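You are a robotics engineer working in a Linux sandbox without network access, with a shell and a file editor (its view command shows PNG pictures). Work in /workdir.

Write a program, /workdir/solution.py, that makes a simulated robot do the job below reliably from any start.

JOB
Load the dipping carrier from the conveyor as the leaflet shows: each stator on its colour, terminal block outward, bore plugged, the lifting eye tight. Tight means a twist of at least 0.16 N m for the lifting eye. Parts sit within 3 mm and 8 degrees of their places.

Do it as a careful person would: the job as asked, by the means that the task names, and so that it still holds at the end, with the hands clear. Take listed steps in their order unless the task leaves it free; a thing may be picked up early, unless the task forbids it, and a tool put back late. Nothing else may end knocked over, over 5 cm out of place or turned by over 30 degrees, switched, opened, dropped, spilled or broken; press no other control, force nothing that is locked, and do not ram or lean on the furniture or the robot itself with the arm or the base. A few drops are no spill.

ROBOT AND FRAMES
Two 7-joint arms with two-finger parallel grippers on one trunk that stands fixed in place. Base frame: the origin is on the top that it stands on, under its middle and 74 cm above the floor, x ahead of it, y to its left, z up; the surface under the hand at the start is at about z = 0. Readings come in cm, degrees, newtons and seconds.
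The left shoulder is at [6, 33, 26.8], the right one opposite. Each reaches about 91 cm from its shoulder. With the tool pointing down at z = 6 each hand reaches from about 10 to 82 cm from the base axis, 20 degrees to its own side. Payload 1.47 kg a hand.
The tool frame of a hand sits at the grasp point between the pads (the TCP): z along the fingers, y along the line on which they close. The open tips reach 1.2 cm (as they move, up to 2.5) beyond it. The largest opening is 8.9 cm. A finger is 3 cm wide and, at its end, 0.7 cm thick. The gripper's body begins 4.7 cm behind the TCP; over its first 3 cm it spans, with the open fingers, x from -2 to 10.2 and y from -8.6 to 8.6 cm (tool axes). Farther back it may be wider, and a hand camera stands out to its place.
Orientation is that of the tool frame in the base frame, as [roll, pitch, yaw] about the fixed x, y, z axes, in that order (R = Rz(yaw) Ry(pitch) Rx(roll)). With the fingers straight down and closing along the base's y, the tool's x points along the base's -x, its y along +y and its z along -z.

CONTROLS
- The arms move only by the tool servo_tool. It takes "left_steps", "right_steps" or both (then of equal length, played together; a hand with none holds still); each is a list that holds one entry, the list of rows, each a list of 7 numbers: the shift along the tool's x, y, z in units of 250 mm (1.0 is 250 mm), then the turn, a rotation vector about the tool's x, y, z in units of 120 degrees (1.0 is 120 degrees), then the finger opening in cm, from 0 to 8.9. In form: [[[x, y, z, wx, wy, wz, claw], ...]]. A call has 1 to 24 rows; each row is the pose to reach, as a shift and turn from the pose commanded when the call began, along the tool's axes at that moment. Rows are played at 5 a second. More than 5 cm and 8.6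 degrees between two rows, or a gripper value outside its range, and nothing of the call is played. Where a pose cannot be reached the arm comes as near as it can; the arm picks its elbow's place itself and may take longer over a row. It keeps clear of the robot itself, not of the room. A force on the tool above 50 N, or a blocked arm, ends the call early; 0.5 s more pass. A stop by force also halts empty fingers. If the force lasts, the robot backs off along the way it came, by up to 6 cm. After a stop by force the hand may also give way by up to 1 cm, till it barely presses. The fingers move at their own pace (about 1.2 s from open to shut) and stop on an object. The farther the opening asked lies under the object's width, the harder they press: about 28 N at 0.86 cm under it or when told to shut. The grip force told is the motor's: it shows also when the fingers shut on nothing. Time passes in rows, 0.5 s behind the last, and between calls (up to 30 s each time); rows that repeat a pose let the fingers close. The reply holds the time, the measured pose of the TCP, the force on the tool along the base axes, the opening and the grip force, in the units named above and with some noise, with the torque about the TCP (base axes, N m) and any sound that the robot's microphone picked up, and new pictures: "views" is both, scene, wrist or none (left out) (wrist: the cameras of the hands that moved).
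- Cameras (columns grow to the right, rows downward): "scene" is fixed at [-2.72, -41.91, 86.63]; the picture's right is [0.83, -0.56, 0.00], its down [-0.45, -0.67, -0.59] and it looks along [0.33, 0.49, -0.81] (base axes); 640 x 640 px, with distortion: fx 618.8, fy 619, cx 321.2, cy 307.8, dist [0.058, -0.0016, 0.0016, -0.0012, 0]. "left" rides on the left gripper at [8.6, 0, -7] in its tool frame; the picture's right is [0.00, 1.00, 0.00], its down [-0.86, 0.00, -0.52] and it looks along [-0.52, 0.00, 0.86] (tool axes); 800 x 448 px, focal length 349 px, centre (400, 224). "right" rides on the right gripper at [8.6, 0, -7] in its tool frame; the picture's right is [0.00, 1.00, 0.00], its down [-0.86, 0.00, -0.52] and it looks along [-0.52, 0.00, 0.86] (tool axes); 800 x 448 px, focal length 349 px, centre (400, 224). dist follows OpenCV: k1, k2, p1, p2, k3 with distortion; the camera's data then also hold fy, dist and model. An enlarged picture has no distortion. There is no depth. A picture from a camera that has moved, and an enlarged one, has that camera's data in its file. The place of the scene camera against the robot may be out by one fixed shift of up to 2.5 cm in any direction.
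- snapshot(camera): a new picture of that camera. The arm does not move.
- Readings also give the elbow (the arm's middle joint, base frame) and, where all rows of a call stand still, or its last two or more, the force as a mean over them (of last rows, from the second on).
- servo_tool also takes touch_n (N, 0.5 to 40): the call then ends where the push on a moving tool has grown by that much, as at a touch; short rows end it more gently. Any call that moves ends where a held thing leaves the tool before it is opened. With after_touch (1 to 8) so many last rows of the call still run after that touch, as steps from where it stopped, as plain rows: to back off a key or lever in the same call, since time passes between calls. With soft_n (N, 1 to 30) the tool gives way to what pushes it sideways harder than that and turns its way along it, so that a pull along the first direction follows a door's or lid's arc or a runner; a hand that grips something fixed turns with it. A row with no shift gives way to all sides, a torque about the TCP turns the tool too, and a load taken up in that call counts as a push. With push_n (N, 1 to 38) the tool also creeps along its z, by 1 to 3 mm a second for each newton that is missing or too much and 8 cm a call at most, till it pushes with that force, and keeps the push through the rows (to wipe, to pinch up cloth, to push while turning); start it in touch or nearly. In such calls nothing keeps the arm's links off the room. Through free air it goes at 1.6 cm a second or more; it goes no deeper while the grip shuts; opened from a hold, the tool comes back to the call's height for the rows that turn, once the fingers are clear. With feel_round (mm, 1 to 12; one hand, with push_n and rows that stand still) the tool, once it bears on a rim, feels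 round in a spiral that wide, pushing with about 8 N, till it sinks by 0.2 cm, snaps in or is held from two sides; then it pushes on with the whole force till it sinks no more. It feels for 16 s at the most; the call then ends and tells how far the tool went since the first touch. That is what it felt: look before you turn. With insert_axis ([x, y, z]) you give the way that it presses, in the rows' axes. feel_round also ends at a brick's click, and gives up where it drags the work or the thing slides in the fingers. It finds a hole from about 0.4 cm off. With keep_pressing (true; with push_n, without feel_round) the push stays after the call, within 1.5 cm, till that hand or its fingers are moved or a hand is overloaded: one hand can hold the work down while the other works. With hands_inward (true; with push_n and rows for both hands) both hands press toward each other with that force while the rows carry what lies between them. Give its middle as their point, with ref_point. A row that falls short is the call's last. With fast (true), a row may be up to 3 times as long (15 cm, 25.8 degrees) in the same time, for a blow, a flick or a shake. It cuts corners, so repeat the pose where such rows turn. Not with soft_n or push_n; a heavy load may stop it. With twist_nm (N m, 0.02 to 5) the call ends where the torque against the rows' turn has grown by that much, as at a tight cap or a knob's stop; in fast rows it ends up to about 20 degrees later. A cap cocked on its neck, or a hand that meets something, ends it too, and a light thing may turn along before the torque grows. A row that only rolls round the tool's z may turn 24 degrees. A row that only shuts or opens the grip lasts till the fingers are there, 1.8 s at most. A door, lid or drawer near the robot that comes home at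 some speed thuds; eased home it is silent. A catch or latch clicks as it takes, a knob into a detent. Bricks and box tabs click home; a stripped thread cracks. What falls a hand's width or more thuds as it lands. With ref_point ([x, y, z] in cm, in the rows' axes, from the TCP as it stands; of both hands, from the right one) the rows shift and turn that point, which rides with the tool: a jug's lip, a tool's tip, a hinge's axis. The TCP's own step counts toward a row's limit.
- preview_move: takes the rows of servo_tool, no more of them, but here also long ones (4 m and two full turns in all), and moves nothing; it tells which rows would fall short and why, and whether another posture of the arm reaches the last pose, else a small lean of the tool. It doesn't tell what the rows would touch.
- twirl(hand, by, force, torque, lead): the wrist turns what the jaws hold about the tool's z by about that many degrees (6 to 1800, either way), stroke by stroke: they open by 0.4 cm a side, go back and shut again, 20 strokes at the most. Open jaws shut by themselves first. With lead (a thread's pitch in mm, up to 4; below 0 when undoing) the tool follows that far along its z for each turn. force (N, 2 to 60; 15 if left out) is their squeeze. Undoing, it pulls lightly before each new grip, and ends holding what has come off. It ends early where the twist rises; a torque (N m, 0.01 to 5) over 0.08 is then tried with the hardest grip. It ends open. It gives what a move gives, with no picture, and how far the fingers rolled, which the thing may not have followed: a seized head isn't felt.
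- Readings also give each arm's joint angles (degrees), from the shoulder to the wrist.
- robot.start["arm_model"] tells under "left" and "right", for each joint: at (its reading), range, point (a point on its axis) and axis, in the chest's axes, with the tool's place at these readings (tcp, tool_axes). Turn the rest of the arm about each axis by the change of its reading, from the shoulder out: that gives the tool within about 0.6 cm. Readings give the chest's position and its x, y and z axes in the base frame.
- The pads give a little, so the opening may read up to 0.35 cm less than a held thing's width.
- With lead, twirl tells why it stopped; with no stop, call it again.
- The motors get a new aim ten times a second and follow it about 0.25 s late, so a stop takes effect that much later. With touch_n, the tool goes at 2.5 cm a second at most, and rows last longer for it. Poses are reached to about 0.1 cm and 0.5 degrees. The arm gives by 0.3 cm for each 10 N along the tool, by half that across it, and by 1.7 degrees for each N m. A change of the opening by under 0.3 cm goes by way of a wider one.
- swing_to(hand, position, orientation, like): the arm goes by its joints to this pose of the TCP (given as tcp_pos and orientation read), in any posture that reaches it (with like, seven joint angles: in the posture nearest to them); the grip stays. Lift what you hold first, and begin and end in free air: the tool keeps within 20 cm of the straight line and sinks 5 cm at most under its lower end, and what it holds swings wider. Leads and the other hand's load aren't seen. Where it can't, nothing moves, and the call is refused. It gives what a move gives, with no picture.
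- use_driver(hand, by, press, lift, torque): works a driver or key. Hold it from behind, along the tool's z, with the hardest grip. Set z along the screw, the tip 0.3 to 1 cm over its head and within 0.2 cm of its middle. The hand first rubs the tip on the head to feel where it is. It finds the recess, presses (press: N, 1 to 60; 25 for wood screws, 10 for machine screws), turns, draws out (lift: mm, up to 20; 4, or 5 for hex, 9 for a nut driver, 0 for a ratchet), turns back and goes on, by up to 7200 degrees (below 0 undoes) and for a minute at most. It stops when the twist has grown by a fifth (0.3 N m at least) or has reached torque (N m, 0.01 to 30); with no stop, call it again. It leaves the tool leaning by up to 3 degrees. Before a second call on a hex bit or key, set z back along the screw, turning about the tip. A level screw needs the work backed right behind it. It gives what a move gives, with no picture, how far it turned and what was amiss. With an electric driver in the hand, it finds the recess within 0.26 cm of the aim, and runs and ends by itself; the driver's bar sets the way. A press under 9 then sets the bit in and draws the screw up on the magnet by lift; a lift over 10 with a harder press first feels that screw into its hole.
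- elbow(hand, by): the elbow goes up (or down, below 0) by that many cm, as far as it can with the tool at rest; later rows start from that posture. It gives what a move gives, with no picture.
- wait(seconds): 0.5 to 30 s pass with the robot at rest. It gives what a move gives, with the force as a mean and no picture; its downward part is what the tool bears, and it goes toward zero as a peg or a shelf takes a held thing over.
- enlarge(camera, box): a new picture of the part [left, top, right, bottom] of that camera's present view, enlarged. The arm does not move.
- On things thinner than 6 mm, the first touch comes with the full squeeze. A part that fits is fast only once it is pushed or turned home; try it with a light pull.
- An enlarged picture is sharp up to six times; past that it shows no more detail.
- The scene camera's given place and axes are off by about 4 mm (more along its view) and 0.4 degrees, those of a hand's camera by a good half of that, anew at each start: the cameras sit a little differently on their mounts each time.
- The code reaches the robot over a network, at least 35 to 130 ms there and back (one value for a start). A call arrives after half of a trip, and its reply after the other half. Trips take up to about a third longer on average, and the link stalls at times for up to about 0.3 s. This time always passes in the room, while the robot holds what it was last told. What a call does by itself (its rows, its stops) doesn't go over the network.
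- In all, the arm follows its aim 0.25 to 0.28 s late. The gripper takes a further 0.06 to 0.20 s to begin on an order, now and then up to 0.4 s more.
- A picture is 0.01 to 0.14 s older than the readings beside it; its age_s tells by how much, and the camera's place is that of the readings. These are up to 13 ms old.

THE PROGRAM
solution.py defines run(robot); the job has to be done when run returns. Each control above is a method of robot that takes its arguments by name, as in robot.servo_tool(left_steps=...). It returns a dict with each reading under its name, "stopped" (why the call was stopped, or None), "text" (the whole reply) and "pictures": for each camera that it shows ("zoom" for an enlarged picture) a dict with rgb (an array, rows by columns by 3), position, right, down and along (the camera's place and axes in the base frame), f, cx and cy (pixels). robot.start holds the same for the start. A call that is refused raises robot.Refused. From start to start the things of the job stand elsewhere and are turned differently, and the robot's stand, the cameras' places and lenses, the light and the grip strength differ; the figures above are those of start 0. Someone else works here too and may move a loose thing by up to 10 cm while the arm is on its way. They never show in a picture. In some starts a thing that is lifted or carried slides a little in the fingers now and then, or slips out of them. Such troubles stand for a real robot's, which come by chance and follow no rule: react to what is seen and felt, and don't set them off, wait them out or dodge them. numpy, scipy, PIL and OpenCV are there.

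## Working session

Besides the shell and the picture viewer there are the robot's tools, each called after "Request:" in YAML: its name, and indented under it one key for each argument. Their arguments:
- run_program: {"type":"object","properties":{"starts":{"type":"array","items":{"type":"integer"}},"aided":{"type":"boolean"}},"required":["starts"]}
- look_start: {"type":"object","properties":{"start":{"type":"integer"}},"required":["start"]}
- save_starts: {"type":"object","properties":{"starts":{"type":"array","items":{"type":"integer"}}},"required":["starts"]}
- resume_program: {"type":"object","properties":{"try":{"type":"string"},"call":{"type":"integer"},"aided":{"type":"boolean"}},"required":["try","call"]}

Start 0 reads:
clock: 0.0
left_tcp_pos: [38.55, 6.97, 29.59]
left_orientation: [-180.0, 0.0, 180.0]
left_force: [-0.1, 0.0, -0.1]
left_moment: [0.0, -0.02, 0.01]
left_grip_width: 8.9
left_gripper_force: 0.0
left_joint angles: [39.8, -12.0, -1.0, 118.5, -0.2, 73.5, -141.1]
left_elbow: [5.19, 33.66, 56.49]
right_tcp_pos: [41.5, -27.49, 28.94]
right_orientation: [180.0, 0.0, 180.0]
right_force: [-0.1, -0.2, -0.2]
right_moment: [0.02, 0.01, -0.01]
right_grip_width: 8.88
right_gripper_force: 0.1
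right_joint angles: [84.8, -49.9, -53.3, 126.6, -37.8, 89.0, -135.2]
right_elbow: [8.17, -53.77, 48.23]
chest position: [0.01, -0.01, 26.8]
chest axes: [[1.0, 0.0004, 0.0], [-0.0004, 1.0, 0.0], [0.0, 0.0, 1.0]]
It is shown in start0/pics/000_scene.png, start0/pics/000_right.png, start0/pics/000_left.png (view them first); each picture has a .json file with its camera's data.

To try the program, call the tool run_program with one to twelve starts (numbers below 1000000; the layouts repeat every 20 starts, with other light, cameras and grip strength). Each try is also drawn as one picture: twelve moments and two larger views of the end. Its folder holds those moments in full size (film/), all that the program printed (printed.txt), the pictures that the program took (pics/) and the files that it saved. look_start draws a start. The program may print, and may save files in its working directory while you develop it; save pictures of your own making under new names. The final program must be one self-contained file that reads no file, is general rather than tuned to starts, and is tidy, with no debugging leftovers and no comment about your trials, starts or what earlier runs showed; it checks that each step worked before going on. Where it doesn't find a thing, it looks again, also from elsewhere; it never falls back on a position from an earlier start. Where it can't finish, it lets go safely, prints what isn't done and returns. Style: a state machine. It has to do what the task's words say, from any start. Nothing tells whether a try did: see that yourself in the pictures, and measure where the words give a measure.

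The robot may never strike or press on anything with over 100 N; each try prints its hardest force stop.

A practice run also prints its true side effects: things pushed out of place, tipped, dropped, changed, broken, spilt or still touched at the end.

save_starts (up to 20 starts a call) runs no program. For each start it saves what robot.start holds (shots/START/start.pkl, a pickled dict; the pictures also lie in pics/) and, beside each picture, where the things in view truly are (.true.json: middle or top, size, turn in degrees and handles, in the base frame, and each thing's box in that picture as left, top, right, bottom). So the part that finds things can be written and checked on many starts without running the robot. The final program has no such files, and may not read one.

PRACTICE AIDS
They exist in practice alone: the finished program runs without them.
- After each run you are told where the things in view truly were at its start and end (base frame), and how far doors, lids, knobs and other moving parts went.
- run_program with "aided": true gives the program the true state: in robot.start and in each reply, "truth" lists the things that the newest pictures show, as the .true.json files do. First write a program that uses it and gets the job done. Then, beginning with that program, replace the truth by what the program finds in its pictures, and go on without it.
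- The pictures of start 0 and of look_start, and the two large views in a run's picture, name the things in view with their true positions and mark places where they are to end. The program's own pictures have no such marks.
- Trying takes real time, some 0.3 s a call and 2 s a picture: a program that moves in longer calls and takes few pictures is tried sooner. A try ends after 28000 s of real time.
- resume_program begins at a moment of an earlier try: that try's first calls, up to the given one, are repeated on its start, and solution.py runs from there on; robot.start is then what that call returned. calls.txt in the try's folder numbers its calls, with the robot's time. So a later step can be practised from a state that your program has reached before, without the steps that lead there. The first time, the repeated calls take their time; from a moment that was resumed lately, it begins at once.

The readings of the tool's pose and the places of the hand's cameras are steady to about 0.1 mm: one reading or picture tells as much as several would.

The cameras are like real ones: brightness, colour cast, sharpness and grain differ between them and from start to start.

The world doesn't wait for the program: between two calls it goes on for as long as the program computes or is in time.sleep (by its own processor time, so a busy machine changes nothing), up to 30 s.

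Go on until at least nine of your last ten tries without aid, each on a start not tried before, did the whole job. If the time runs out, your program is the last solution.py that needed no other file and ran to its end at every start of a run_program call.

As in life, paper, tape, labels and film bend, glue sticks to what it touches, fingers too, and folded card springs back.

```bash
cd /workdir; ls -laR . | head -50; cat start0/pics/*.json; nproc; free -g
```

```text
.:
total 16
drwxr-xr-x  4 agent agent 4096 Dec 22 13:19 .
drwxr-xr-x 22 root  root  4096 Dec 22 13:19 ..
drwxr-xr-x  2 agent agent 4096 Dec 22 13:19 pics
drwxr-xr-x  3 agent agent 4096 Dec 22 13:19 start0

./pics:
total 8
drwxr-xr-x 2 agent agent 4096 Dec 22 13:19 .
drwxr-xr-x 4 agent agent 4096 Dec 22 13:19 ..

./start0:
total 12
drwxr-xr-x 3 agent agent 4096 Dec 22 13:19 .
drwxr-xr-x 4 agent agent 4096 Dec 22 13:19 ..
drwxr-xr-x 2 agent agent 4096 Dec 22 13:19 pics

./start0/pics:
total 1356
drwxr-xr-x 2 agent agent   4096 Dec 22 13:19 .
drwxr-xr-x 3 agent agent   4096 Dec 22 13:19 ..
-rw-r--r-- 1 agent agent    190 Jan  1  1970 000_left.json
-rw-r--r-- 1 agent agent 412957 Jan  1  1970 000_left.png
-rw-r--r-- 1 agent agent    193 Jan  1  1970 000_right.json
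-rw-r--r-- 1 agent agent 424265 Jan  1  1970 000_right.png
-rw-r--r-- 1 agent agent    274 Jan  1  1970 000_scene.json
-rw-r--r-- 1 agent agent 527024 Jan  1  1970 000_scene.png
{"position": [30.03, 6.98, 36.58], "right": [-0.0009, 1.0, -0.0004], "down": [0.8565, 0.0009, 0.516], "along": [0.516, 0.0001, -0.8565], "f": 348.6, "cx": 400.0, "cy": 224.0, "age_s": 0.048}{"position": [32.97, -27.42, 35.93], "right": [-0.0006, 1.0, -0.0003], "down": [0.8568, 0.0007, 0.5156], "along": [0.5156, 0.0001, -0.8568], "f": 348.6, "cx": 400.0, "cy": 224.0, "age_s": 0.05}{"position": [-2.72, -41.91, 86.63], "right": [0.8302, -0.5575, 0.0], "down": [-0.4507, -0.6712, -0.5885], "along": [0.3281, 0.4886, -0.8085], "f": 618.8, "cx": 321.2, "cy": 307.8, "fy": 619.0, "dist": [0.058, -0.0016, 0.0016, -0.0012, 0], "model": "radial", "age_s": 0.081}2
               total        used        free      shared  buff/cache   available
Mem:               3           0           3           0           0           3
Swap:              0           0           0
```

View /workdir/start0/pics/000_scene.png

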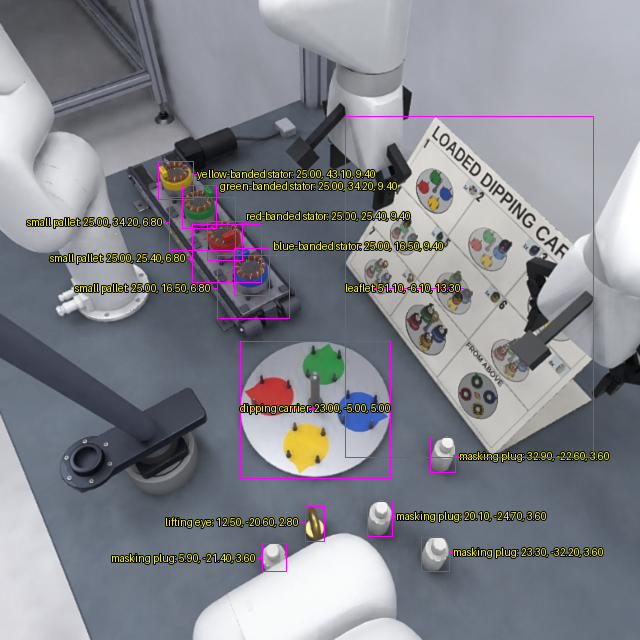

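View /workdir/start0/pics/000_right.png

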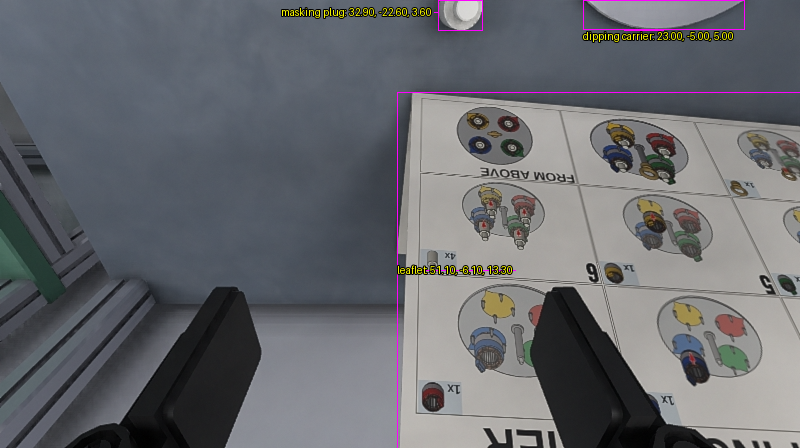

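View /workdir/start0/pics/000_left.png

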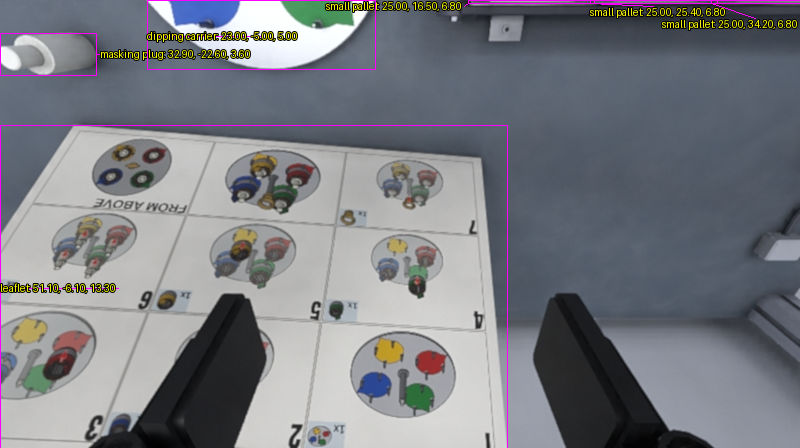

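Request:
save_starts:
  starts: [0,1,2,3,4,5,6,7,8,9,10,11,12,13,14,15,16,17,18,19]

```text
shots/0: start.pkl, pics/000_scene.true.json, pics/000_right.true.json, pics/000_left.true.json
shots/1: start.pkl, pics/000_scene.true.json, pics/000_right.true.json, pics/000_left.true.json
shots/2: start.pkl, pics/000_scene.true.json, pics/000_right.true.json, pics/000_left.true.json
shots/3: start.pkl, pics/000_scene.true.json, pics/000_right.true.json, pics/000_left.true.json
shots/4: start.pkl, pics/000_scene.true.json, pics/000_right.true.json, pics/000_left.true.json
shots/5: start.pkl, pics/000_scene.true.json, pics/000_right.true.json, pics/000_left.true.json
shots/6: start.pkl, pics/000_scene.true.json, pics/000_right.true.json, pics/000_left.true.json
shots/7: start.pkl, pics/000_scene.true.json, pics/000_right.true.json, pics/000_left.true.json
shots/8: start.pkl, pics/000_scene.true.json, pics/000_right.true.json, pics/000_left.true.json
shots/9: start.pkl, pics/000_scene.true.json, pics/000_right.true.json, pics/000_left.true.json
shots/10: start.pkl, pics/000_scene.true.json, pics/000_right.true.json, pics/000_left.true.json
shots/11: start.pkl, pics/000_scene.true.json, pics/000_right.true.json, pics/000_left.true.json
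shots/12: start.pkl, pics/000_scene.true.json, pics/000_right.true.json, pics/000_left.true.json
shots/13: start.pkl, pics/000_scene.true.json, pics/000_right.true.json, pics/000_left.true.json
shots/14: start.pkl, pics/000_scene.true.json, pics/000_right.true.json, pics/000_left.true.json
shots/15: start.pkl, pics/000_scene.true.json, pics/000_right.true.json, pics/000_left.true.json
shots/16: start.pkl, pics/000_scene.true.json, pics/000_right.true.json, pics/000_left.true.json
shots/17: start.pkl, pics/000_scene.true.json, pics/000_right.true.json, pics/000_left.true.json
shots/18: start.pkl, pics/000_scene.true.json, pics/000_right.true.json, pics/000_left.true.json
shots/19: start.pkl, pics/000_scene.true.json, pics/000_right.true.json, pics/000_left.true.json
```

Request:
look_start:
  start: 1

```text
clock: 0.0
left_tcp_pos: [42.05, 19.37, 25.17]
left_orientation: [-180.0, 0.0, 180.0]
left_force: [0.9, 0.0, 0.3]
left_moment: [-0.01, -0.01, -0.04]
left_grip_width: 8.89
left_gripper_force: 0.1
left_joint angles: [37.9, -17.7, -15.5, 130.4, -5.1, 66.8, -154.8]
left_elbow: [3.67, 36.58, 56.26]
right_tcp_pos: [43.59, -15.62, 29.45]
right_orientation: [-180.0, 0.1, -180.0]
right_force: [0.7, 0.4, 0.9]
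right_moment: [-0.02, 0.02, 0.01]
right_grip_width: 8.88
right_gripper_force: 0.1
right_joint angles: [86.7, -22.8, -52.6, 118.7, -18.5, 76.3, -139.1]
right_elbow: [9.75, -41.88, 55.16]
chest position: [0.01, -0.0, 26.8]
chest axes: [[1.0, 0.0004, 0.0], [-0.0004, 1.0, 0.0], [0.0, 0.0, 1.0]]
pictures: runs/002_start1/pics/000_scene.png, runs/002_start1/pics/000_right.png, runs/002_start1/pics/000_left.png
```

```bash
cd /workdir; cat shots/0/pics/000_scene.true.json; echo; python3 -c "
import pickle
d=pickle.load(open('shots/0/start.pkl','rb'))
for k,v in d.items():
    if k=='pictures':
        for c,p in v.items(): print(c,{a:(b if a!='rgb' else b.shape) for a,b in p.items()})
    else: print(k,repr(v))
"; ls shots/0/pics; python3 -V; pip list 2>/dev/null
```

```text
{"time_s": 0.0, "things": [{"name": "blue-banded stator", "centre": [25.0, 16.5, 9.4], "size": [5.4, 5.4, 6.1], "yaw": 90.0, "tilt": 0, "foot_top_z": [6.3, 12.4], "box": [234, 248, 269, 295]}, {"name": "red-banded stator", "centre": [25.0, 25.4, 9.4], "size": [5.4, 5.4, 6.1], "yaw": -90.0, "tilt": 0, "foot_top_z": [6.3, 12.4], "box": [207, 221, 242, 260]}, {"name": "green-banded stator", "centre": [25.0, 34.2, 9.4], "size": [5.4, 5.4, 6.1], "yaw": 0.0, "tilt": 0, "foot_top_z": [6.3, 12.4], "box": [182, 185, 216, 228]}, {"name": "yellow-banded stator", "centre": [25.0, 43.1, 9.4], "size": [5.4, 5.4, 6.1], "yaw": -180.0, "tilt": 0, "foot_top_z": [6.3, 12.4], "box": [158, 161, 193, 199]}, {"name": "masking plug", "centre": [23.3, -32.2, 3.6], "size": [2.9, 2.9, 7.2], "yaw": -44.0, "tilt": 0, "foot_top_z": [0.0, 7.2], "box": [421, 537, 449, 571]}, {"name": "masking plug", "centre": [5.9, -21.4, 3.6], "size": [2.9, 2.9, 7.2], "yaw": -134.0, "tilt": 0, "foot_top_z": [0.0, 7.2], "box": [262, 543, 286, 571]}, {"name":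 "masking plug", "centre": [20.1, -24.7, 3.6], "size": [2.9, 2.9, 7.2], "yaw": 164.0, "tilt": 0, "foot_top_z": [0.0, 7.2], "box": [367, 501, 392, 536]}, {"name": "masking plug", "centre": [32.9, -22.6, 3.6], "size": [2.9, 2.9, 7.2], "yaw": 112.0, "tilt": 0, "foot_top_z": [0.0, 7.2], "box": [430, 437, 455, 472]}, {"name": "lifting eye", "centre": [12.5, -20.6, 2.8], "size": [4.3, 2.6, 5.5], "yaw": -109.0, "tilt": 0, "foot_top_z": [0.0, 5.5], "box": [305, 506, 324, 541]}, {"name": "leaflet", "centre": [51.1, -6.1, 13.3], "size": [42.0, 19.3, 26.5], "yaw": -95.0, "tilt": 0, "foot_top_z": [0.0, 26.5], "box": [345, 116, 593, 457]}, {"name": "small pallet", "centre": [25.0, 16.5, 6.8], "size": [8.8, 8.6, 3.5], "yaw": -90.0, "tilt": 0, "foot_top_z": [5.0, 8.5], "box": [217, 255, 289, 318]}, {"name": "small pallet", "centre": [25.0, 25.4, 6.8], "size": [8.8, 8.6, 3.5], "yaw": -90.0, "tilt": 0, "foot_top_z": [5.0, 8.5], "box": [192, 224, 261, 282]}, {"name": "dipping carrier", "centre": [23.0, -5.0, 5.0], "size": [23.0, 23.0, 9.9], "yaw": -90.0, "tilt": 0, "foot_top_z": [0.0, 9.9], "box": [240, 341, 390, 478]}, {"name": "small pallet", "centre": [25.0, 34.2, 6.8], "size": [8.8, 8.6, 3.5], "yaw": -90.0, "tilt": 0, "foot_top_z": [5.0, 8.5], "box": [169, 197, 235, 250]}]}
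stopped None
text 'clock: 0.0\nleft_tcp_pos: [38.55, 6.97, 29.59]\nleft_orientation: [-180.0, 0.0, 180.0]\nleft_force: [-0.1, 0.0, -0.1]\nleft_moment: [0.0, -0.02, 0.01]\nleft_grip_width: 8.9\nleft_gripper_force: 0.0\nleft_joint angles: [39.8, -12.0, -1.0, 118.5, -0.2, 73.5, -141.1]\nleft_elbow: [5.19, 33.66, 56.49]\nright_tcp_pos: [41.5, -27.49, 28.94]\nright_orientation: [180.0, 0.0, 180.0]\nright_force: [-0.1, -0.2, -0.2]\nright_moment: [0.02, 0.01, -0.01]\nright_grip_width: 8.88\nright_gripper_force: 0.1\nright_joint angles: [84.8, -49.9, -53.3, 126.6, -37.8, 89.0, -135.2]\nright_elbow: [8.17, -53.77, 48.23]\nchest position: [0.01, -0.01, 26.8]\nchest axes: [[1.0, 0.0004, 0.0], [-0.0004, 1.0, 0.0], [0.0, 0.0, 1.0]]'
clock 0.0
left_tcp_pos [38.55, 6.97, 29.59]
left_orientation [-180.0, 0.0, 180.0]
left_force [-0.1, 0.0, -0.1]
left_moment [0.0, -0.02, 0.01]
left_grip_width 8.9
left_gripper_force 0.0
left_joint angles [39.8, -12.0, -1.0, 118.5, -0.2, 73.5, -141.1]
left_elbow [5.19, 33.66, 56.49]
right_tcp_pos [41.5, -27.49, 28.94]
right_orientation [180.0, 0.0, 180.0]
right_force [-0.1, -0.2, -0.2]
right_moment [0.02, 0.01, -0.01]
right_grip_width 8.88
right_gripper_force 0.1
right_joint angles [84.8, -49.9, -53.3, 126.6, -37.8, 89.0, -135.2]
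right_elbow [8.17, -53.77, 48.23]
chest position [0.01, -0.01, 26.8]
chest axes [[1.0, 0.0004, 0.0], [-0.0004, 1.0, 0.0], [0.0, 0.0, 1.0]]
scene {'position': array([ -2.72, -41.91,  86.63]), 'right': array([ 0.8302, -0.5575,  0.    ]), 'down': array([-0.4507, -0.6712, -0.5885]), 'along': array([ 0.3281,  0.4886, -0.8085]), 'f': 618.8, 'cx': 321.2, 'cy': 307.8, 'fy': 619.0, 'dist': array([ 0.058 , -0.0016,  0.0016, -0.0012,  0.    ]), 'model': 'radial', 'age_s': 0.081, 'rgb': (640, 640, 3)}
right {'position': array([ 32.97, -27.42,  35.93]), 'right': array([-6.e-04,  1.e+00, -3.e-04]), 'down': array([8.568e-01, 7.000e-04, 5.156e-01]), 'along': array([ 5.156e-01,  1.000e-04, -8.568e-01]), 'f': 348.6, 'cx': 400.0, 'cy': 224.0, 'age_s': 0.05, 'rgb': (448, 800, 3)}
left {'position': array([30.03,  6.98, 36.58]), 'right': array([-9.e-04,  1.e+00, -4.e-04]), 'down': array([0.8565, 0.0009, 0.516 ]), 'along': array([ 5.160e-01,  1.000e-04, -8.565e-01]), 'f': 348.6, 'cx': 400.0, 'cy': 224.0, 'age_s': 0.048, 'rgb': (448, 800, 3)}
arm_model {'left': {'at': [39.82, -11.99, -1.02, 118.48, -0.22, 73.51, -141.1], 'range': [[-175.0, 175.0], [-116.0, 118.0], [-175.0, 175.0], [-3.0, 181.0], [-175.0, 175.0], [-95.0, 178.0], [-175.0, 175.0]], 'point': [[6.0, 33.0, 0.0], [6.0, 33.0, 0.0], [1.32, 36.9, 28.66], [5.33, 33.68, 29.75], [32.62, 11.71, 27.46], [32.62, 11.71, 27.46], [38.54, 6.94, 17.76]], 'axis': [[0.0, 0.0, -1.0], [0.6404, 0.768, 0.0], [0.1596, -0.1331, -0.9782], [0.6269, 0.7791, -0.0037], [-0.7464, 0.6019, 0.2839], [0.6277, 0.7784, 0.0], [0.0, 0.0, 1.0]], 'slides': [False, False, False, False, False, False, False], 'tcp': [38.54, 6.94, 2.78], 'tool_axes': [[-1.0, -0.0004, 0.0], [-0.0004, 1.0, 0.0], [0.0, 0.0, -1.0]]}, 'right': {'at': [84.83, -49.86, -53.27, 126.6, -37.78, 89.02, -135.22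], 'range': [[-175.0, 175.0], [-116.0, 118.0], [-175.0, 175.0], [-3.0, 181.0], [-175.0, 175.0], [-95.0, 178.0], [-175.0, 175.0]], 'point': [[6.0, -33.0, 0.0], [6.0, -33.0, 0.0], [3.98, -55.31, 18.89], [8.35, -53.67, 21.29], [36.09, -32.85, 26.82], [36.09, -32.85, 26.82], [41.48, -27.5, 17.12]], 'axis': [[0.0, 0.0, 1.0], [-0.9959, 0.0901, 0.0], [-0.0689, -0.7614, 0.6446], [-0.549, 0.5684, 0.6128], [0.7098, 0.7042, -0.0174], [-0.7043, 0.7099, 0.0002], [-0.0004, -0.0001, -1.0]], 'slides': [False, False, False, False, False, False, False], 'tcp': [41.47, -27.5, 2.14], 'tool_axes': [[-1.0, 0.0001, 0.0004], [0.0001, 1.0, -0.0001], [-0.0004, -0.0001, -1.0]]}}
000_left.json
000_left.png
000_left.true.json
000_right.json
000_right.png
000_right.true.json
000_scene.json
000_scene.png
000_scene.true.json
Python 3.13.15
```

```bash
cd /workdir; python3 -c "
from PIL import Image
for k in range(4):
    W=Image.new('RGB',(640*3,640*2))
    for i in range(6):
        s=k*6+i
        if s<20: W.paste(Image.open(f'shots/{s}/pics/000_scene.png'),((i%3)*640,(i//3)*640))
    W.save(f'pics/m{k}.png')
"
```

```text
(no output)
```

View /workdir/pics/m0.png

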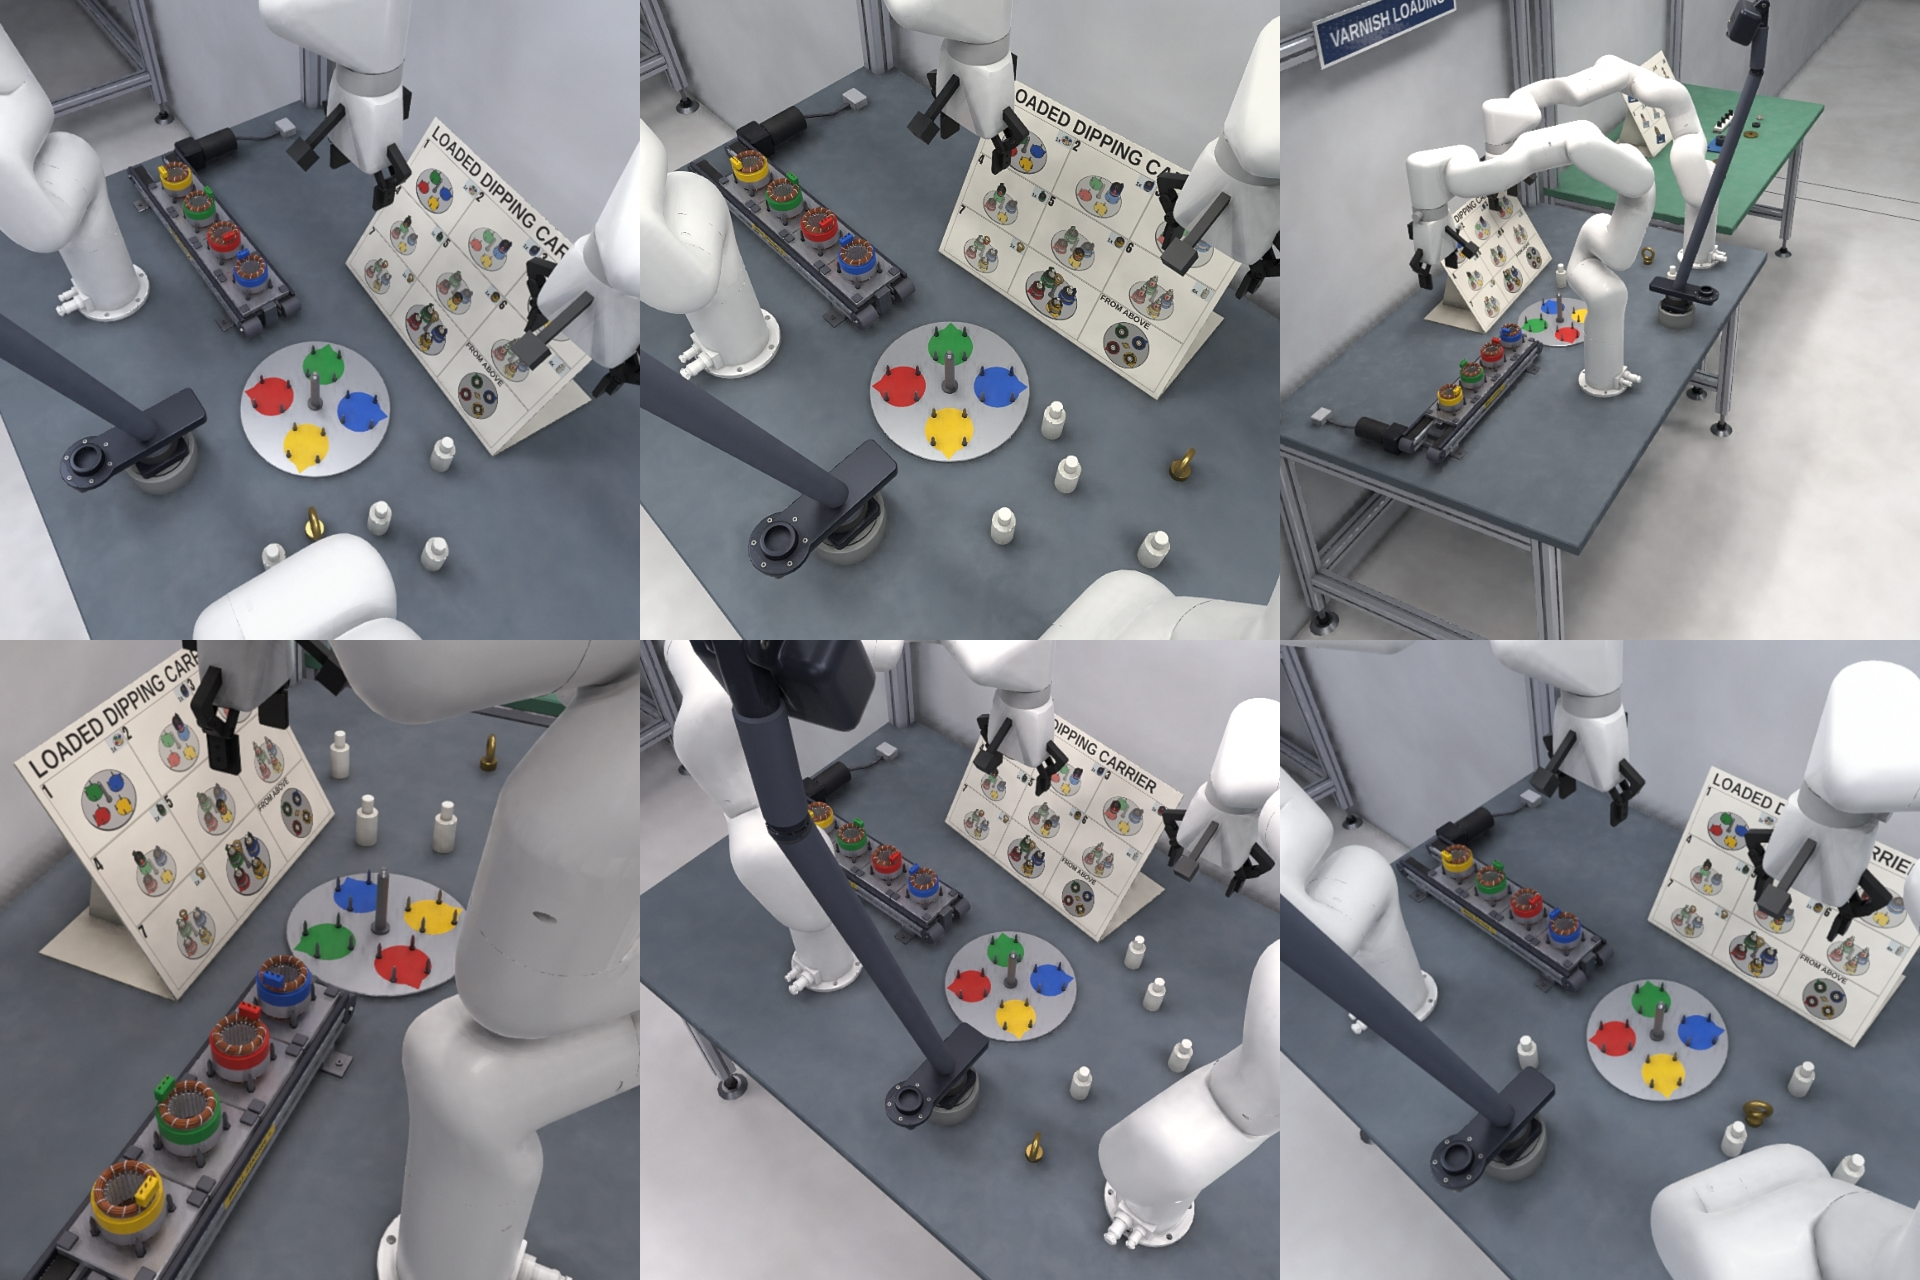

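```bash
cd /workdir; cat > tab.py <<'E'
import json,pickle,glob
for s in range(20):
    T={}
    for c in ['scene','left','right']:
        for t in json.load(open(f'shots/{s}/pics/000_{c}.true.json'))['things']:
            T[(t['name'],tuple(t['centre']))]=t
    d=pickle.load(open(f'shots/{s}/start.pkl','rb'))
    print('==',s,'L',d['left_tcp_pos'],'R',d['right_tcp_pos'],'chest',d['chest position'],d['chest axes'][0],'cam',d['pictures']['scene']['position'],d['pictures']['scene']['f'],d['pictures']['left']['f'],d['pictures']['right']['f'],list(d['pictures']['left'].keys()) if s<2 else '')
    o=[]
    for k in sorted(T):
        t=T[k]
        if 'pallet' in k[0]: continue
        o.append(f"{k[0][:5]}{k[1]}y{t['yaw']:.0f}")
    print('   ',' '.join(o))
    if s<3: print({(t['name'],tuple(t['size'])) for t in T.values()})
E
python3 tab.py
```

```text
== 0 L [38.55, 6.97, 29.59] R [41.5, -27.49, 28.94] chest [0.01, -0.01, 26.8] [1.0, 0.0004, 0.0] cam [ -2.72 -41.91  86.63] 618.8 348.6 348.6 ['position', 'right', 'down', 'along', 'f', 'cx', 'cy', 'age_s', 'rgb']
    blue-(25.0, 16.5, 9.4)y90 dippi(23.0, -5.0, 5.0)y-90 green(25.0, 34.2, 9.4)y0 leafl(51.1, -6.1, 13.3)y-95 lifti(12.5, -20.6, 2.8)y-109 maski(5.9, -21.4, 3.6)y-134 maski(20.1, -24.7, 3.6)y164 maski(23.3, -32.2, 3.6)y-44 maski(32.9, -22.6, 3.6)y112 red-b(25.0, 25.4, 9.4)y-90 yello(25.0, 43.1, 9.4)y-180
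{('green-banded stator', (5.4, 5.4, 6.1)), ('leaflet', (42.0, 19.3, 26.5)), ('small pallet', (8.8, 8.6, 3.5)), ('masking plug', (2.9, 2.9, 7.2)), ('yellow-banded stator', (5.4, 5.4, 6.1)), ('lifting eye', (4.3, 2.6, 5.5)), ('red-banded stator', (5.4, 5.4, 6.1)), ('dipping carrier', (23.0, 23.0, 9.9)), ('blue-banded stator', (5.4, 5.4, 6.1))}
== 1 L [42.05, 19.37, 25.17] R [43.59, -15.62, 29.45] chest [0.01, -0.0, 26.8] [1.0, 0.0004, 0.0] cam [-11.78 -33.62  91.75] 720.6 348.6 348.6 ['position', 'right', 'down', 'along', 'f', 'cx', 'cy', 'age_s', 'rgb']
    blue-(25.0, 26.5, 9.4)y90 dippi(23.0, 5.0, 5.0)y-90 green(25.0, 44.2, 9.4)y0 leafl(50.7, 4.5, 13.3)y-86 lifti(35.9, -25.6, 2.8)y-174 maski(13.1, -14.7, 3.6)y53 maski(23.9, -16.0, 3.6)y150 maski(24.1, -29.4, 3.6)y-5 maski(28.4, -9.7, 3.6)y-179 red-b(25.0, 35.4, 9.4)y-90 yello(25.0, 53.1, 9.4)y-180
{('green-banded stator', (5.4, 5.4, 6.1)), ('leaflet', (42.0, 19.3, 26.5)), ('small pallet', (8.8, 8.6, 3.5)), ('masking plug', (2.9, 2.9, 7.2)), ('yellow-banded stator', (5.4, 5.4, 6.1)), ('lifting eye', (4.3, 2.6, 5.5)), ('red-banded stator', (5.4, 5.4, 6.1)), ('dipping carrier', (23.0, 23.0, 9.9)), ('blue-banded stator', (5.4, 5.4, 6.1))}
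== 2 L [37.65, 51.86, 33.82] R [53.42, -0.59, 24.93] chest [-0.01, -0.01, 26.8] [1.0, 0.0, 0.0] cam [-68.14 184.03 135.62] 872.3 348.6 348.6 
    blue-(30.0, 36.5, 9.4)y90 dippi(28.0, 15.0, 5.0)y-90 green(30.0, 54.2, 9.4)y0 leafl(54.2, 8.1, 13.3)y-86 lifti(18.9, -24.2, 2.8)y-176 maski(7.1, -14.3, 3.6)y-34 maski(36.4, -1.6, 3.6)y-115 red-b(30.0, 45.3, 9.4)y-90 yello(30.0, 63.1, 9.4)y180
{('green-banded stator', (5.4, 5.4, 6.1)), ('leaflet', (42.0, 19.3, 26.5)), ('small pallet', (8.8, 8.6, 3.5)), ('masking plug', (2.9, 2.9, 7.2)), ('yellow-banded stator', (5.4, 5.4, 6.1)), ('lifting eye', (4.3, 2.6, 5.5)), ('red-banded stator', (5.4, 5.4, 6.1)), ('dipping carrier', (23.0, 23.0, 9.9)), ('blue-banded stator', (5.4, 5.4, 6.1))}
== 3 L [38.84, 5.07, 28.88] R [47.7, -45.79, 32.68] chest [-0.01, -0.01, 26.81] [1.0, 0.0004, 0.0] cam [ 1.15 71.91 69.78] 863.8 348.6 348.6 
    blue-(30.0, 16.5, 9.4)y90 dippi(28.0, -5.0, 5.0)y-90 green(30.0, 34.2, 9.4)y0 leafl(53.5, -5.2, 13.3)y-90 lifti(27.8, -49.0, 2.8)y112 maski(27.0, -25.2, 3.6)y-162 maski(37.2, -22.2, 3.6)y39 maski(47.9, -37.0, 3.6)y116 red-b(30.0, 25.4, 9.4)y-90 yello(30.0, 43.1, 9.4)y-180
== 4 L [41.96, 19.53, 27.16] R [44.07, -14.1, 25.08] chest [-0.02, -0.0, 26.81] [1.0, 0.0004, 0.0] cam [-39.99 -36.86 110.96] 754.9 348.6 348.6 
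    blue-(25.0, 26.5, 9.4)y90 dippi(23.0, 5.0, 5.0)y-90 green(25.0, 44.2, 9.4)y0 leafl(52.8, 17.8, 13.3)y-98 lifti(1.0, -16.3, 2.8)y22 maski(13.8, -15.7, 3.6)y79 maski(27.9, -25.1, 3.6)y-173 maski(35.2, -16.0, 3.6)y119 maski(40.6, -8.9, 3.6)y14 red-b(25.0, 35.4, 9.4)y-90 yello(25.0, 53.1, 9.4)y-180
== 5 L [36.06, 15.24, 32.7] R [34.64, -18.29, 34.33] chest [-0.01, 0.0, 26.78] [1.0, 0.0, 0.0] cam [-20.84 -35.94  90.3 ] 637.5 348.6 348.6 
    blue-(30.0, 16.5, 9.4)y90 dippi(28.0, -5.0, 5.0)y-90 green(30.0, 34.2, 9.4)y0 leafl(56.6, -9.5, 13.3)y-91 lifti(25.9, -24.5, 2.8)y-59 maski(11.1, 7.5, 3.6)y-39 maski(20.0, -24.2, 3.6)y142 maski(26.2, -38.4, 3.6)y162 maski(34.5, -27.0, 3.6)y-37 red-b(30.0, 25.3, 9.4)y-90 yello(30.0, 43.1, 9.4)y180
== 6 L [38.81, 5.07, 33.76] R [38.56, -25.58, 29.38] chest [-0.01, -0.01, 26.79] [1.0, 0.0004, 0.0] cam [-10.34  11.58 102.93] 619.9 348.6 348.6 
    blue-(30.0, 16.5, 9.4)y90 dippi(28.0, -5.0, 5.0)y-90 green(30.0, 34.2, 9.4)y0 leafl(53.4, 0.9, 13.3)y-89 lifti(9.3, -21.1, 2.8)y49 maski(20.9, -33.1, 3.6)y-25 maski(23.2, -24.1, 3.6)y87 maski(32.8, -21.7, 3.6)y-8 maski(34.7, -30.0, 3.6)y-133 red-b(30.0, 25.4, 9.4)y-90 yello(30.0, 43.1, 9.4)y-180
== 7 L [41.18, 21.15, 30.88] R [37.02, -12.76, 31.6] chest [0.01, 0.01, 26.81] [1.0, 0.0004, 0.0] cam [-9.6   1.3  75.77] 283.3 348.6 348.6 
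    blue-(25.0, 21.5, 9.4)y90 dippi(23.0, 0.0, 5.0)y-90 green(25.0, 39.2, 9.4)y0 leafl(51.3, -6.4, 13.3)y-77 lifti(21.4, -21.8, 2.8)y-117 maski(4.3, -21.1, 3.6)y-75 maski(5.7, -12.4, 3.6)y-143 maski(17.5, -15.1, 3.6)y-105 maski(25.2, -29.7, 3.6)y113 red-b(25.0, 30.4, 9.4)y-90 yello(25.0, 48.1, 9.4)y-180
== 8 L [36.61, 13.88, 30.93] R [36.05, -15.27, 31.44] chest [0.01, 0.0, 26.81] [1.0, 0.0004, 0.0] cam [ 4.82 87.98 66.22] 872.3 348.6 348.6 
    blue-(35.0, 21.5, 9.4)y90 dippi(33.0, 0.0, 5.0)y-90 green(35.0, 39.2, 9.4)y0 leafl(64.4, 3.1, 13.3)y-89 lifti(35.7, -30.1, 2.8)y1 maski(18.0, -30.8, 3.6)y126 maski(18.8, -15.0, 3.6)y104 maski(26.3, -16.6, 3.6)y-149 maski(34.8, -19.1, 3.6)y-20 red-b(35.0, 30.4, 9.4)y-90 yello(35.0, 48.1, 9.4)y-180
== 9 L [37.79, 10.28, 29.1] R [36.39, -28.6, 31.6] chest [0.01, 0.0, 26.81] [1.0, 0.0004, 0.0] cam [  3.17 -15.12 109.93] 593.1 348.6 348.6 
    blue-(30.0, 16.5, 9.4)y90 dippi(28.0, -5.0, 5.0)y-90 green(30.0, 34.2, 9.4)y0 leafl(59.4, -3.6, 13.3)y-87 lifti(3.1, -10.7, 2.8)y135 maski(24.0, -26.4, 3.6)y-25 maski(26.2, -35.9, 3.6)y-2 maski(38.8, -46.2, 3.6)y49 maski(44.9, -23.2, 3.6)y-168 red-b(30.0, 25.4, 9.4)y-90 yello(30.0, 43.1, 9.4)y-180
== 10 L [38.2, 8.67, 34.58] R [35.36, -16.85, 34.45] chest [0.0, -0.01, 26.79] [1.0, 0.0, 0.0] cam [ 5.0000e-02 -7.4000e+00  1.0742e+02] 496.7 348.6 348.6 
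    blue-(35.0, 21.5, 9.4)y90 dippi(33.0, 0.0, 5.0)y-90 green(35.0, 39.2, 9.4)y0 leafl(56.5, 11.5, 13.3)y-92 lifti(46.2, -23.9, 2.8)y-120 maski(13.4, -15.5, 3.6)y-45 maski(18.2, -28.8, 3.6)y-105 maski(32.9, -18.9, 3.6)y-103 maski(36.8, -34.7, 3.6)y-16 red-b(35.0, 30.3, 9.4)y-90 yello(35.0, 48.1, 9.4)y180
== 11 L [47.23, 26.48, 29.08] R [54.94, -33.0, 29.06] chest [0.01, 0.0, 26.8] [1.0, 0.0, 0.0] cam [ -6.08   5.85 108.83] 537.4 348.6 348.6 
    blue-(25.0, 26.5, 9.4)y90 dippi(23.0, 5.0, 5.0)y-90 green(25.0, 44.2, 9.4)y0 leafl(54.4, 18.4, 13.3)y-94 lifti(16.9, -14.7, 2.8)y-61 maski(7.9, -24.5, 3.6)y-62 maski(22.6, -13.5, 3.6)y18 maski(23.6, -20.6, 3.6)y-90 maski(31.4, -33.5, 3.6)y116 red-b(25.0, 35.3, 9.4)y-90 yello(25.0, 53.1, 9.4)y180
== 12 L [36.1, 15.15, 34.09] R [42.23, -26.33, 26.83] chest [0.02, 0.0, 26.78] [1.0, 0.0004, 0.0] cam [-10.65   4.47 103.45] 559.5 348.6 348.6 
    blue-(35.0, 21.5, 9.4)y90 dippi(33.0, 0.0, 5.0)y-90 green(35.0, 39.2, 9.4)y0 leafl(58.6, 5.7, 13.3)y-82 lifti(18.2, -31.7, 2.8)y83 maski(16.0, -8.0, 3.6)y24 maski(26.9, -18.9, 3.6)y-99 maski(31.2, -34.2, 3.6)y-46 maski(37.5, -28.6, 3.6)y-86 red-b(35.0, 30.4, 9.4)y-90 yello(35.0, 48.1, 9.4)y-180
== 13 L [42.1, 19.21, 27.28] R [36.13, -15.13, 33.78] chest [0.0, -0.01, 26.78] [1.0, 0.0004, 0.0] cam [ 2.03 96.74 36.39] 872.3 348.6 348.6 
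    blue-(25.0, 26.5, 9.4)y90 dippi(23.0, 5.0, 5.0)y-90 green(25.0, 44.2, 9.4)y0 leafl(50.6, 15.3, 13.3)y-97 lifti(40.4, -22.1, 2.8)y34 maski(23.1, -17.1, 3.6)y-158 maski(25.0, -37.7, 3.6)y-177 maski(28.0, -27.1, 3.6)y-123 red-b(25.0, 35.4, 9.4)y-90 yello(25.0, 53.1, 9.4)y-180
== 14 L [46.26, 1.57, 26.26] R [37.79, -26.72, 35.77] chest [-0.01, 0.01, 26.81] [1.0, 0.0004, 0.0] cam [ 9.51 81.06 46.28] 872.3 348.6 348.6 
    blue-(35.0, 11.5, 9.4)y90 dippi(33.0, -10.0, 5.0)y-90 green(35.0, 29.2, 9.4)y0 leafl(64.9, -2.6, 13.3)y-93 lifti(26.5, -32.5, 2.8)y-16 maski(16.5, -37.2, 3.6)y166 maski(20.0, -26.1, 3.6)y-64 maski(33.5, -26.0, 3.6)y-140 maski(49.9, -31.6, 3.6)y-172 red-b(35.0, 20.4, 9.4)y-90 yello(35.0, 38.1, 9.4)y-180
== 15 L [36.49, 14.17, 32.01] R [40.36, -22.67, 31.77] chest [0.01, 0.03, 26.81] [1.0, 0.0004, 0.0] cam [25.38 79.16 69.94] 633.4 348.6 348.6 
    blue-(35.0, 21.5, 9.4)y90 dippi(33.0, 0.0, 5.0)y-90 green(35.0, 39.2, 9.4)y0 leafl(61.5, 1.1, 13.3)y-103 lifti(22.0, -33.2, 2.8)y-111 maski(13.6, -15.0, 3.6)y108 maski(27.9, -34.8, 3.6)y-113 maski(29.6, -21.3, 3.6)y151 maski(39.4, -16.5, 3.6)y143 red-b(35.0, 30.4, 9.4)y-90 yello(35.0, 48.1, 9.4)y-180
== 16 L [35.7, 16.17, 32.64] R [41.55, -20.4, 27.13] chest [0.0, 0.0, 26.81] [1.0, 0.0004, 0.0] cam [-20.72 -39.37  71.39] 608.2 348.6 348.6 
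    blue-(25.0, 21.5, 9.4)y90 dippi(23.0, 0.0, 5.0)y-90 green(25.0, 39.2, 9.4)y0 leafl(50.6, 10.7, 13.3)y-95 lifti(16.8, -21.5, 2.8)y-164 maski(3.4, -20.3, 3.6)y115 maski(25.5, -15.2, 3.6)y-140 maski(29.4, -21.8, 3.6)y14 maski(43.2, -15.5, 3.6)y138 red-b(25.0, 30.4, 9.4)y-90 yello(25.0, 48.1, 9.4)y-180
== 17 L [40.37, 36.97, 31.16] R [38.97, -3.83, 27.74] chest [0.01, -0.0, 26.8] [1.0, 0.0004, 0.0] cam [ -6.11  87.64 126.87] 872.3 348.6 348.6 
    blue-(35.0, 31.5, 9.4)y90 dippi(33.0, 10.0, 5.0)y-90 green(35.0, 49.2, 9.4)y0 leafl(58.3, 16.2, 13.3)y-93 lifti(38.6, -7.2, 2.8)y-59 maski(13.3, -16.6, 3.6)y-82 maski(19.1, -22.9, 3.6)y-20 maski(31.4, -15.5, 3.6)y9 maski(56.2, -18.7, 3.6)y57 red-b(35.0, 40.4, 9.4)y-90 yello(35.0, 58.1, 9.4)y-180
== 18 L [36.65, 13.79, 31.13] R [36.09, -15.24, 32.0] chest [-0.01, 0.02, 26.79] [1.0, 0.0004, 0.0] cam [ 2.18 85.97 63.43] 872.3 348.6 348.6 
    blue-(35.0, 21.5, 9.4)y90 dippi(33.0, 0.0, 5.0)y-90 green(35.0, 39.2, 9.4)y0 leafl(56.8, 12.3, 13.3)y-93 lifti(39.0, -22.4, 2.8)y1 maski(20.5, -32.5, 3.6)y-123 maski(24.7, -26.6, 3.6)y156 maski(41.4, -30.5, 3.6)y153 maski(52.9, -22.3, 3.6)y-39 red-b(35.0, 30.4, 9.4)y-90 yello(35.0, 48.1, 9.4)y-180
== 19 L [46.91, 34.68, 27.04] R [38.01, -9.44, 34.13] chest [0.01, 0.0, 26.78] [1.0, 0.0, 0.0] cam [  3.41  -5.51 108.93] 578.0 348.6 348.6 
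    blue-(35.0, 21.5, 9.4)y90 dippi(33.0, 0.0, 5.0)y-90 green(35.0, 39.2, 9.4)y0 leafl(64.5, 10.9, 13.3)y-85 lifti(45.6, -16.5, 2.8)y-62 maski(11.3, -6.3, 3.6)y-70 maski(12.2, -20.7, 3.6)y68 maski(19.7, 15.9, 3.6)y93 maski(30.7, -20.1, 3.6)y-108 red-b(35.0, 30.3, 9.4)y-90 yello(35.0, 48.1, 9.4)y180
```

```bash
cd /workdir; mkdir -p dev; cat > dev/lib0.py <<'E'
import numpy as np, cv2, pickle
from scipy.spatial.transform import Rotation as Rot
from PIL import Image
def rpy(o): return Rot.from_euler('xyz',o,degrees=True).as_matrix()
def down(yaw,tilt=0):
    # tool x points along base angle yaw; tilt about tool y
    c,s=np.cos(np.radians(yaw)),np.sin(np.radians(yaw))
    R=np.array([[c,s,0],[s,-c,0],[0,0,-1.]])
    return R@Rot.from_euler('y',tilt,degrees=True).as_matrix()
class B:
    def __init__(s,robot):
        s.r=robot; s.last=robot.start; s.claw={h:robot.start[h+'_grip_width'] for h in('left','right')}; s.n=0
        for h in s.claw: s.claw[h]=min(8.9,s.claw[h])
    def pose(s,h): return np.array(s.last[h+'_tcp_pos']),rpy(s.last[h+'_orientation'])
    def move(s,h,p=None,R=None,claw=None,step=3.5,hold=0,**kw):
        if claw is not None: s.claw[h]=claw
        while True:
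            p0,R0=s.pose(h)
            p1=p0 if p is None else np.array(p,float); R1=R0 if R is None else R
            d=R0.T@(p1-p0); w=Rot.from_matrix(R0.T@R1).as_rotvec(degrees=True)
            n=max(1,int(np.ceil(max(np.linalg.norm(d)/step,np.linalg.norm(w)/8))))
            rows=[[*(d*i/n/25),*(w*i/n/120),s.claw[h]] for i in range(1,n+1)]
            rows+= [rows[-1]]*hold
            rows=[[float(x) for x in r] for r in rows]
            s.last=s.r.servo_tool(**{h+'_steps':[rows[:24]]},**kw)
            if len(rows)<=24 or s.last['stopped']: break
        return s.last
    def snap(s,c,name):
        r=s.r.snapshot(camera=c); p=r['pictures'][c]; s.save(p,name,r.get('truth')); return p
    def zoom(s,c,box,name):
        r=s.r.enlarge(camera=c,box=box); p=r['pictures']['zoom']; s.save(p,name,r.get('truth')); return p
    def save(s,p,name,truth=None):
        Image.fromarray(p['rgb']).save(name+'.png'); q={k:v for k,v in p.items() if k!='rgb'}; q['truth']=truth; pickle.dump(q,open(name+'.pkl','wb'))
E
cp dev/lib0.py solution.py; cat >> solution.py <<'E'
def run(robot):
    b=B(robot)
    print([x for x in dir(robot) if not x.startswith('_')])
    print(b.move('left',[35,40,32])['text'])
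    b.move('right',[35,-35,32])
    b.snap('scene','s')
    b.zoom('scene',[290,80,610,400],'leaf')
    for i,bx in enumerate([[330,110,450,230],[420,140,540,260],[490,190,610,310],[300,170,420,290],[380,210,500,330],[450,260,570,380]]):
        b.zoom('scene',bx,f'leaf{i}')
    b.zoom('scene',[160,200,280,320],'conv')
    b.zoom('scene',[50,80,250,280],'conv2')
    b.zoom('scene',[220,300,400,480],'carr')
    b.zoom('scene',[490,410,600,520],'eye')
    b.zoom('scene',[370,390,480,500],'plug')
    print(b.move('left',[30,26.5,20])['text'])
    b.snap('left','l0')
    b.zoom('left',[300,50,500,250],'l0z')
    print(robot.wait(seconds=20)['text'])
    b.snap('left','l1')
    b.move('left',[30,5,20])
    b.snap('left','l2')
E
```

```text
(no output)
```

Request:
run_program:
  starts: [1]
  aided: true

```text
start 1: the program ran to its end; ended at 34 s after 22 calls; force stops 0; side effects: none; picture: runs/003_start1/film.png
truly, at the start (base frame, cm): blue-banded stator middle [25.0, 26.5, 9.4], turned 90.0 degrees; red-banded stator middle [25.0, 35.4, 9.4], turned -90.0 degrees; green-banded stator middle [25.0, 44.2, 9.4], turned 0.0 degrees; yellow-banded stator middle [25.0, 53.1, 9.4], turned -180.0 degrees; masking plug middle [23.9, -16.0, 3.6], turned 150.0 degrees; masking plug middle [28.4, -9.7, 3.6], turned -179.0 degrees; masking plug middle [24.1, -29.4, 3.6], turned -5.0 degrees; masking plug middle [13.1, -14.7, 3.6], turned 53.0 degrees; lifting eye middle [35.9, -25.6, 2.8], turned -174.0 degrees; leaflet middle [50.7, 4.5, 13.3], turned -86.0 degrees; small pallet middle [25.0, 26.5, 6.8], turned -90.0 degrees; small pallet middle [25.0, 35.4, 6.8], turned -90.0 degrees; dipping carrier middle [23.0, 5.0, 5.0], turned -90.0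 degrees; small pallet middle [25.0, 44.2, 6.8], turned -90.0 degrees; small pallet middle [25.0, 53.1, 6.8], turned -90.0 degrees
truly, at the end (base frame, cm): blue-banded stator middle [25.0, 26.5, 9.4], turned 90.0 degrees; red-banded stator middle [25.0, 35.4, 9.4], turned -90.0 degrees; green-banded stator middle [25.0, 44.2, 9.4], turned 0.0 degrees; yellow-banded stator middle [25.0, 53.1, 9.4], turned -180.0 degrees; masking plug middle [23.9, -16.0, 3.6], turned 150.0 degrees; masking plug middle [28.4, -9.7, 3.6], turned -179.0 degrees; masking plug middle [24.1, -29.4, 3.6], turned -5.0 degrees; masking plug middle [13.1, -14.7, 3.6], turned 53.0 degrees; lifting eye middle [35.9, -25.6, 2.8], turned -174.0 degrees; dipping carrier middle [23.0, 5.0, 5.0], turned -90.0 degrees; leaflet middle [50.7, 4.5, 13.3], turned -86.0 degrees; small pallet middle [25.0, 26.5, 6.8], turned -90.0 degrees; small pallet middle [25.0, 35.4, 6.8], turned -90.0 degrees; small pallet middle [25.0, 44.2, 6.8], turned -90.0 degrees
['Refused', 'start']
clock: 2.2
left_tcp_pos: [34.91, 40.11, 31.94]
left_orientation: [-179.9, 0.1, -179.9]
left_force: [-0.4, 0.3, 0.0]
left_moment: [0.02, 0.01, -0.01]
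left_grip_width: 8.89
left_gripper_force: 0.0
left_joint angles: [35.1, -45.4, -32.9, 132.3, -22.7, 88.2, -168.5]
left_elbow: [-6.8, 45.46, 50.56]
right_tcp_pos: [43.58, -15.61, 29.44]
right_orientation: [-180.0, 0.1, -180.0]
right_force: [0.4, -0.1, -0.1]
right_moment: [-0.02, 0.01, 0.01]
right_grip_width: 8.88
right_gripper_force: 0.1
right_joint angles: [86.7, -22.8, -52.6, 118.7, -18.5, 76.3, -139.2]
right_elbow: [9.75, -41.88, 55.16]
left joints allow a turn about the tool's z of: [70.0, -360.0]
chest position: [0.01, -0.0, 26.8]
chest axes: [[1.0, 0.0001, 0.0], [-0.0001, 1.0, 0.0], [0.0, 0.0, 1.0]]
clock: 10.1
left_tcp_pos: [29.96, 26.34, 20.05]
left_orientation: [179.8, 0.0, 180.0]
left_force: [-0.2, -0.1, -0.3]
left_moment: [-0.01, 0.01, 0.01]
left_grip_width: 8.89
left_gripper_force: 0.0
left_joint angles: [42.9, -49.6, -23.7, 158.0, -19.2, 70.3, -146.2]
left_elbow: [-6.88, 47.82, 49.29]
right_tcp_pos: [35.03, -35.15, 31.98]
right_orientation: [180.0, 0.1, -180.0]
right_force: [0.7, -1.1, 0.0]
right_moment: [0.03, -0.01, 0.01]
right_grip_width: 8.88
right_gripper_force: 0.1
right_joint angles: [62.1, -56.5, -39.7, 131.8, -32.5, 96.3, -146.6]
right_elbow: [-1.58, -54.18, 46.04]
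left joints allow a turn about the tool's z of: [80.0, -360.0]
chest position: [0.01, -0.0, 26.8]
chest axes: [[1.0, 0.0, 0.0], [0.0, 1.0, 0.0], [0.0, 0.0, 1.0]]
clock: 31.3
left_tcp_pos: [29.98, 26.39, 20.08]
left_orientation: [180.0, 0.0, -180.0]
left_force: [0.0, 0.8, 0.3]
left_mean force: [0.0, -0.03, -0.06]
left_moment: [0.05, -0.01, -0.01]
left_grip_width: 8.89
left_gripper_force: 0.0
left_joint angles: [42.9, -49.8, -23.9, 158.0, -19.2, 70.4, -146.4]
left_elbow: [-6.55, 47.8, 49.45]
right_tcp_pos: [35.03, -35.15, 31.98]
right_orientation: [180.0, 0.1, -180.0]
right_force: [0.4, -0.5, -1.1]
right_mean force: [0.0, -0.01, -0.01]
right_moment: [0.01, 0.03, 0.01]
right_grip_width: 8.88
right_gripper_force: 0.1
right_joint angles: [62.1, -56.6, -39.7, 131.8, -32.5, 96.3, -146.6]
right_elbow: [-1.58, -54.18, 46.04]
chest position: [0.01, -0.0, 26.8]
chest axes: [[1.0, 0.0, 0.0], [0.0, 1.0, 0.0], [0.0, 0.0, 1.0]]
```

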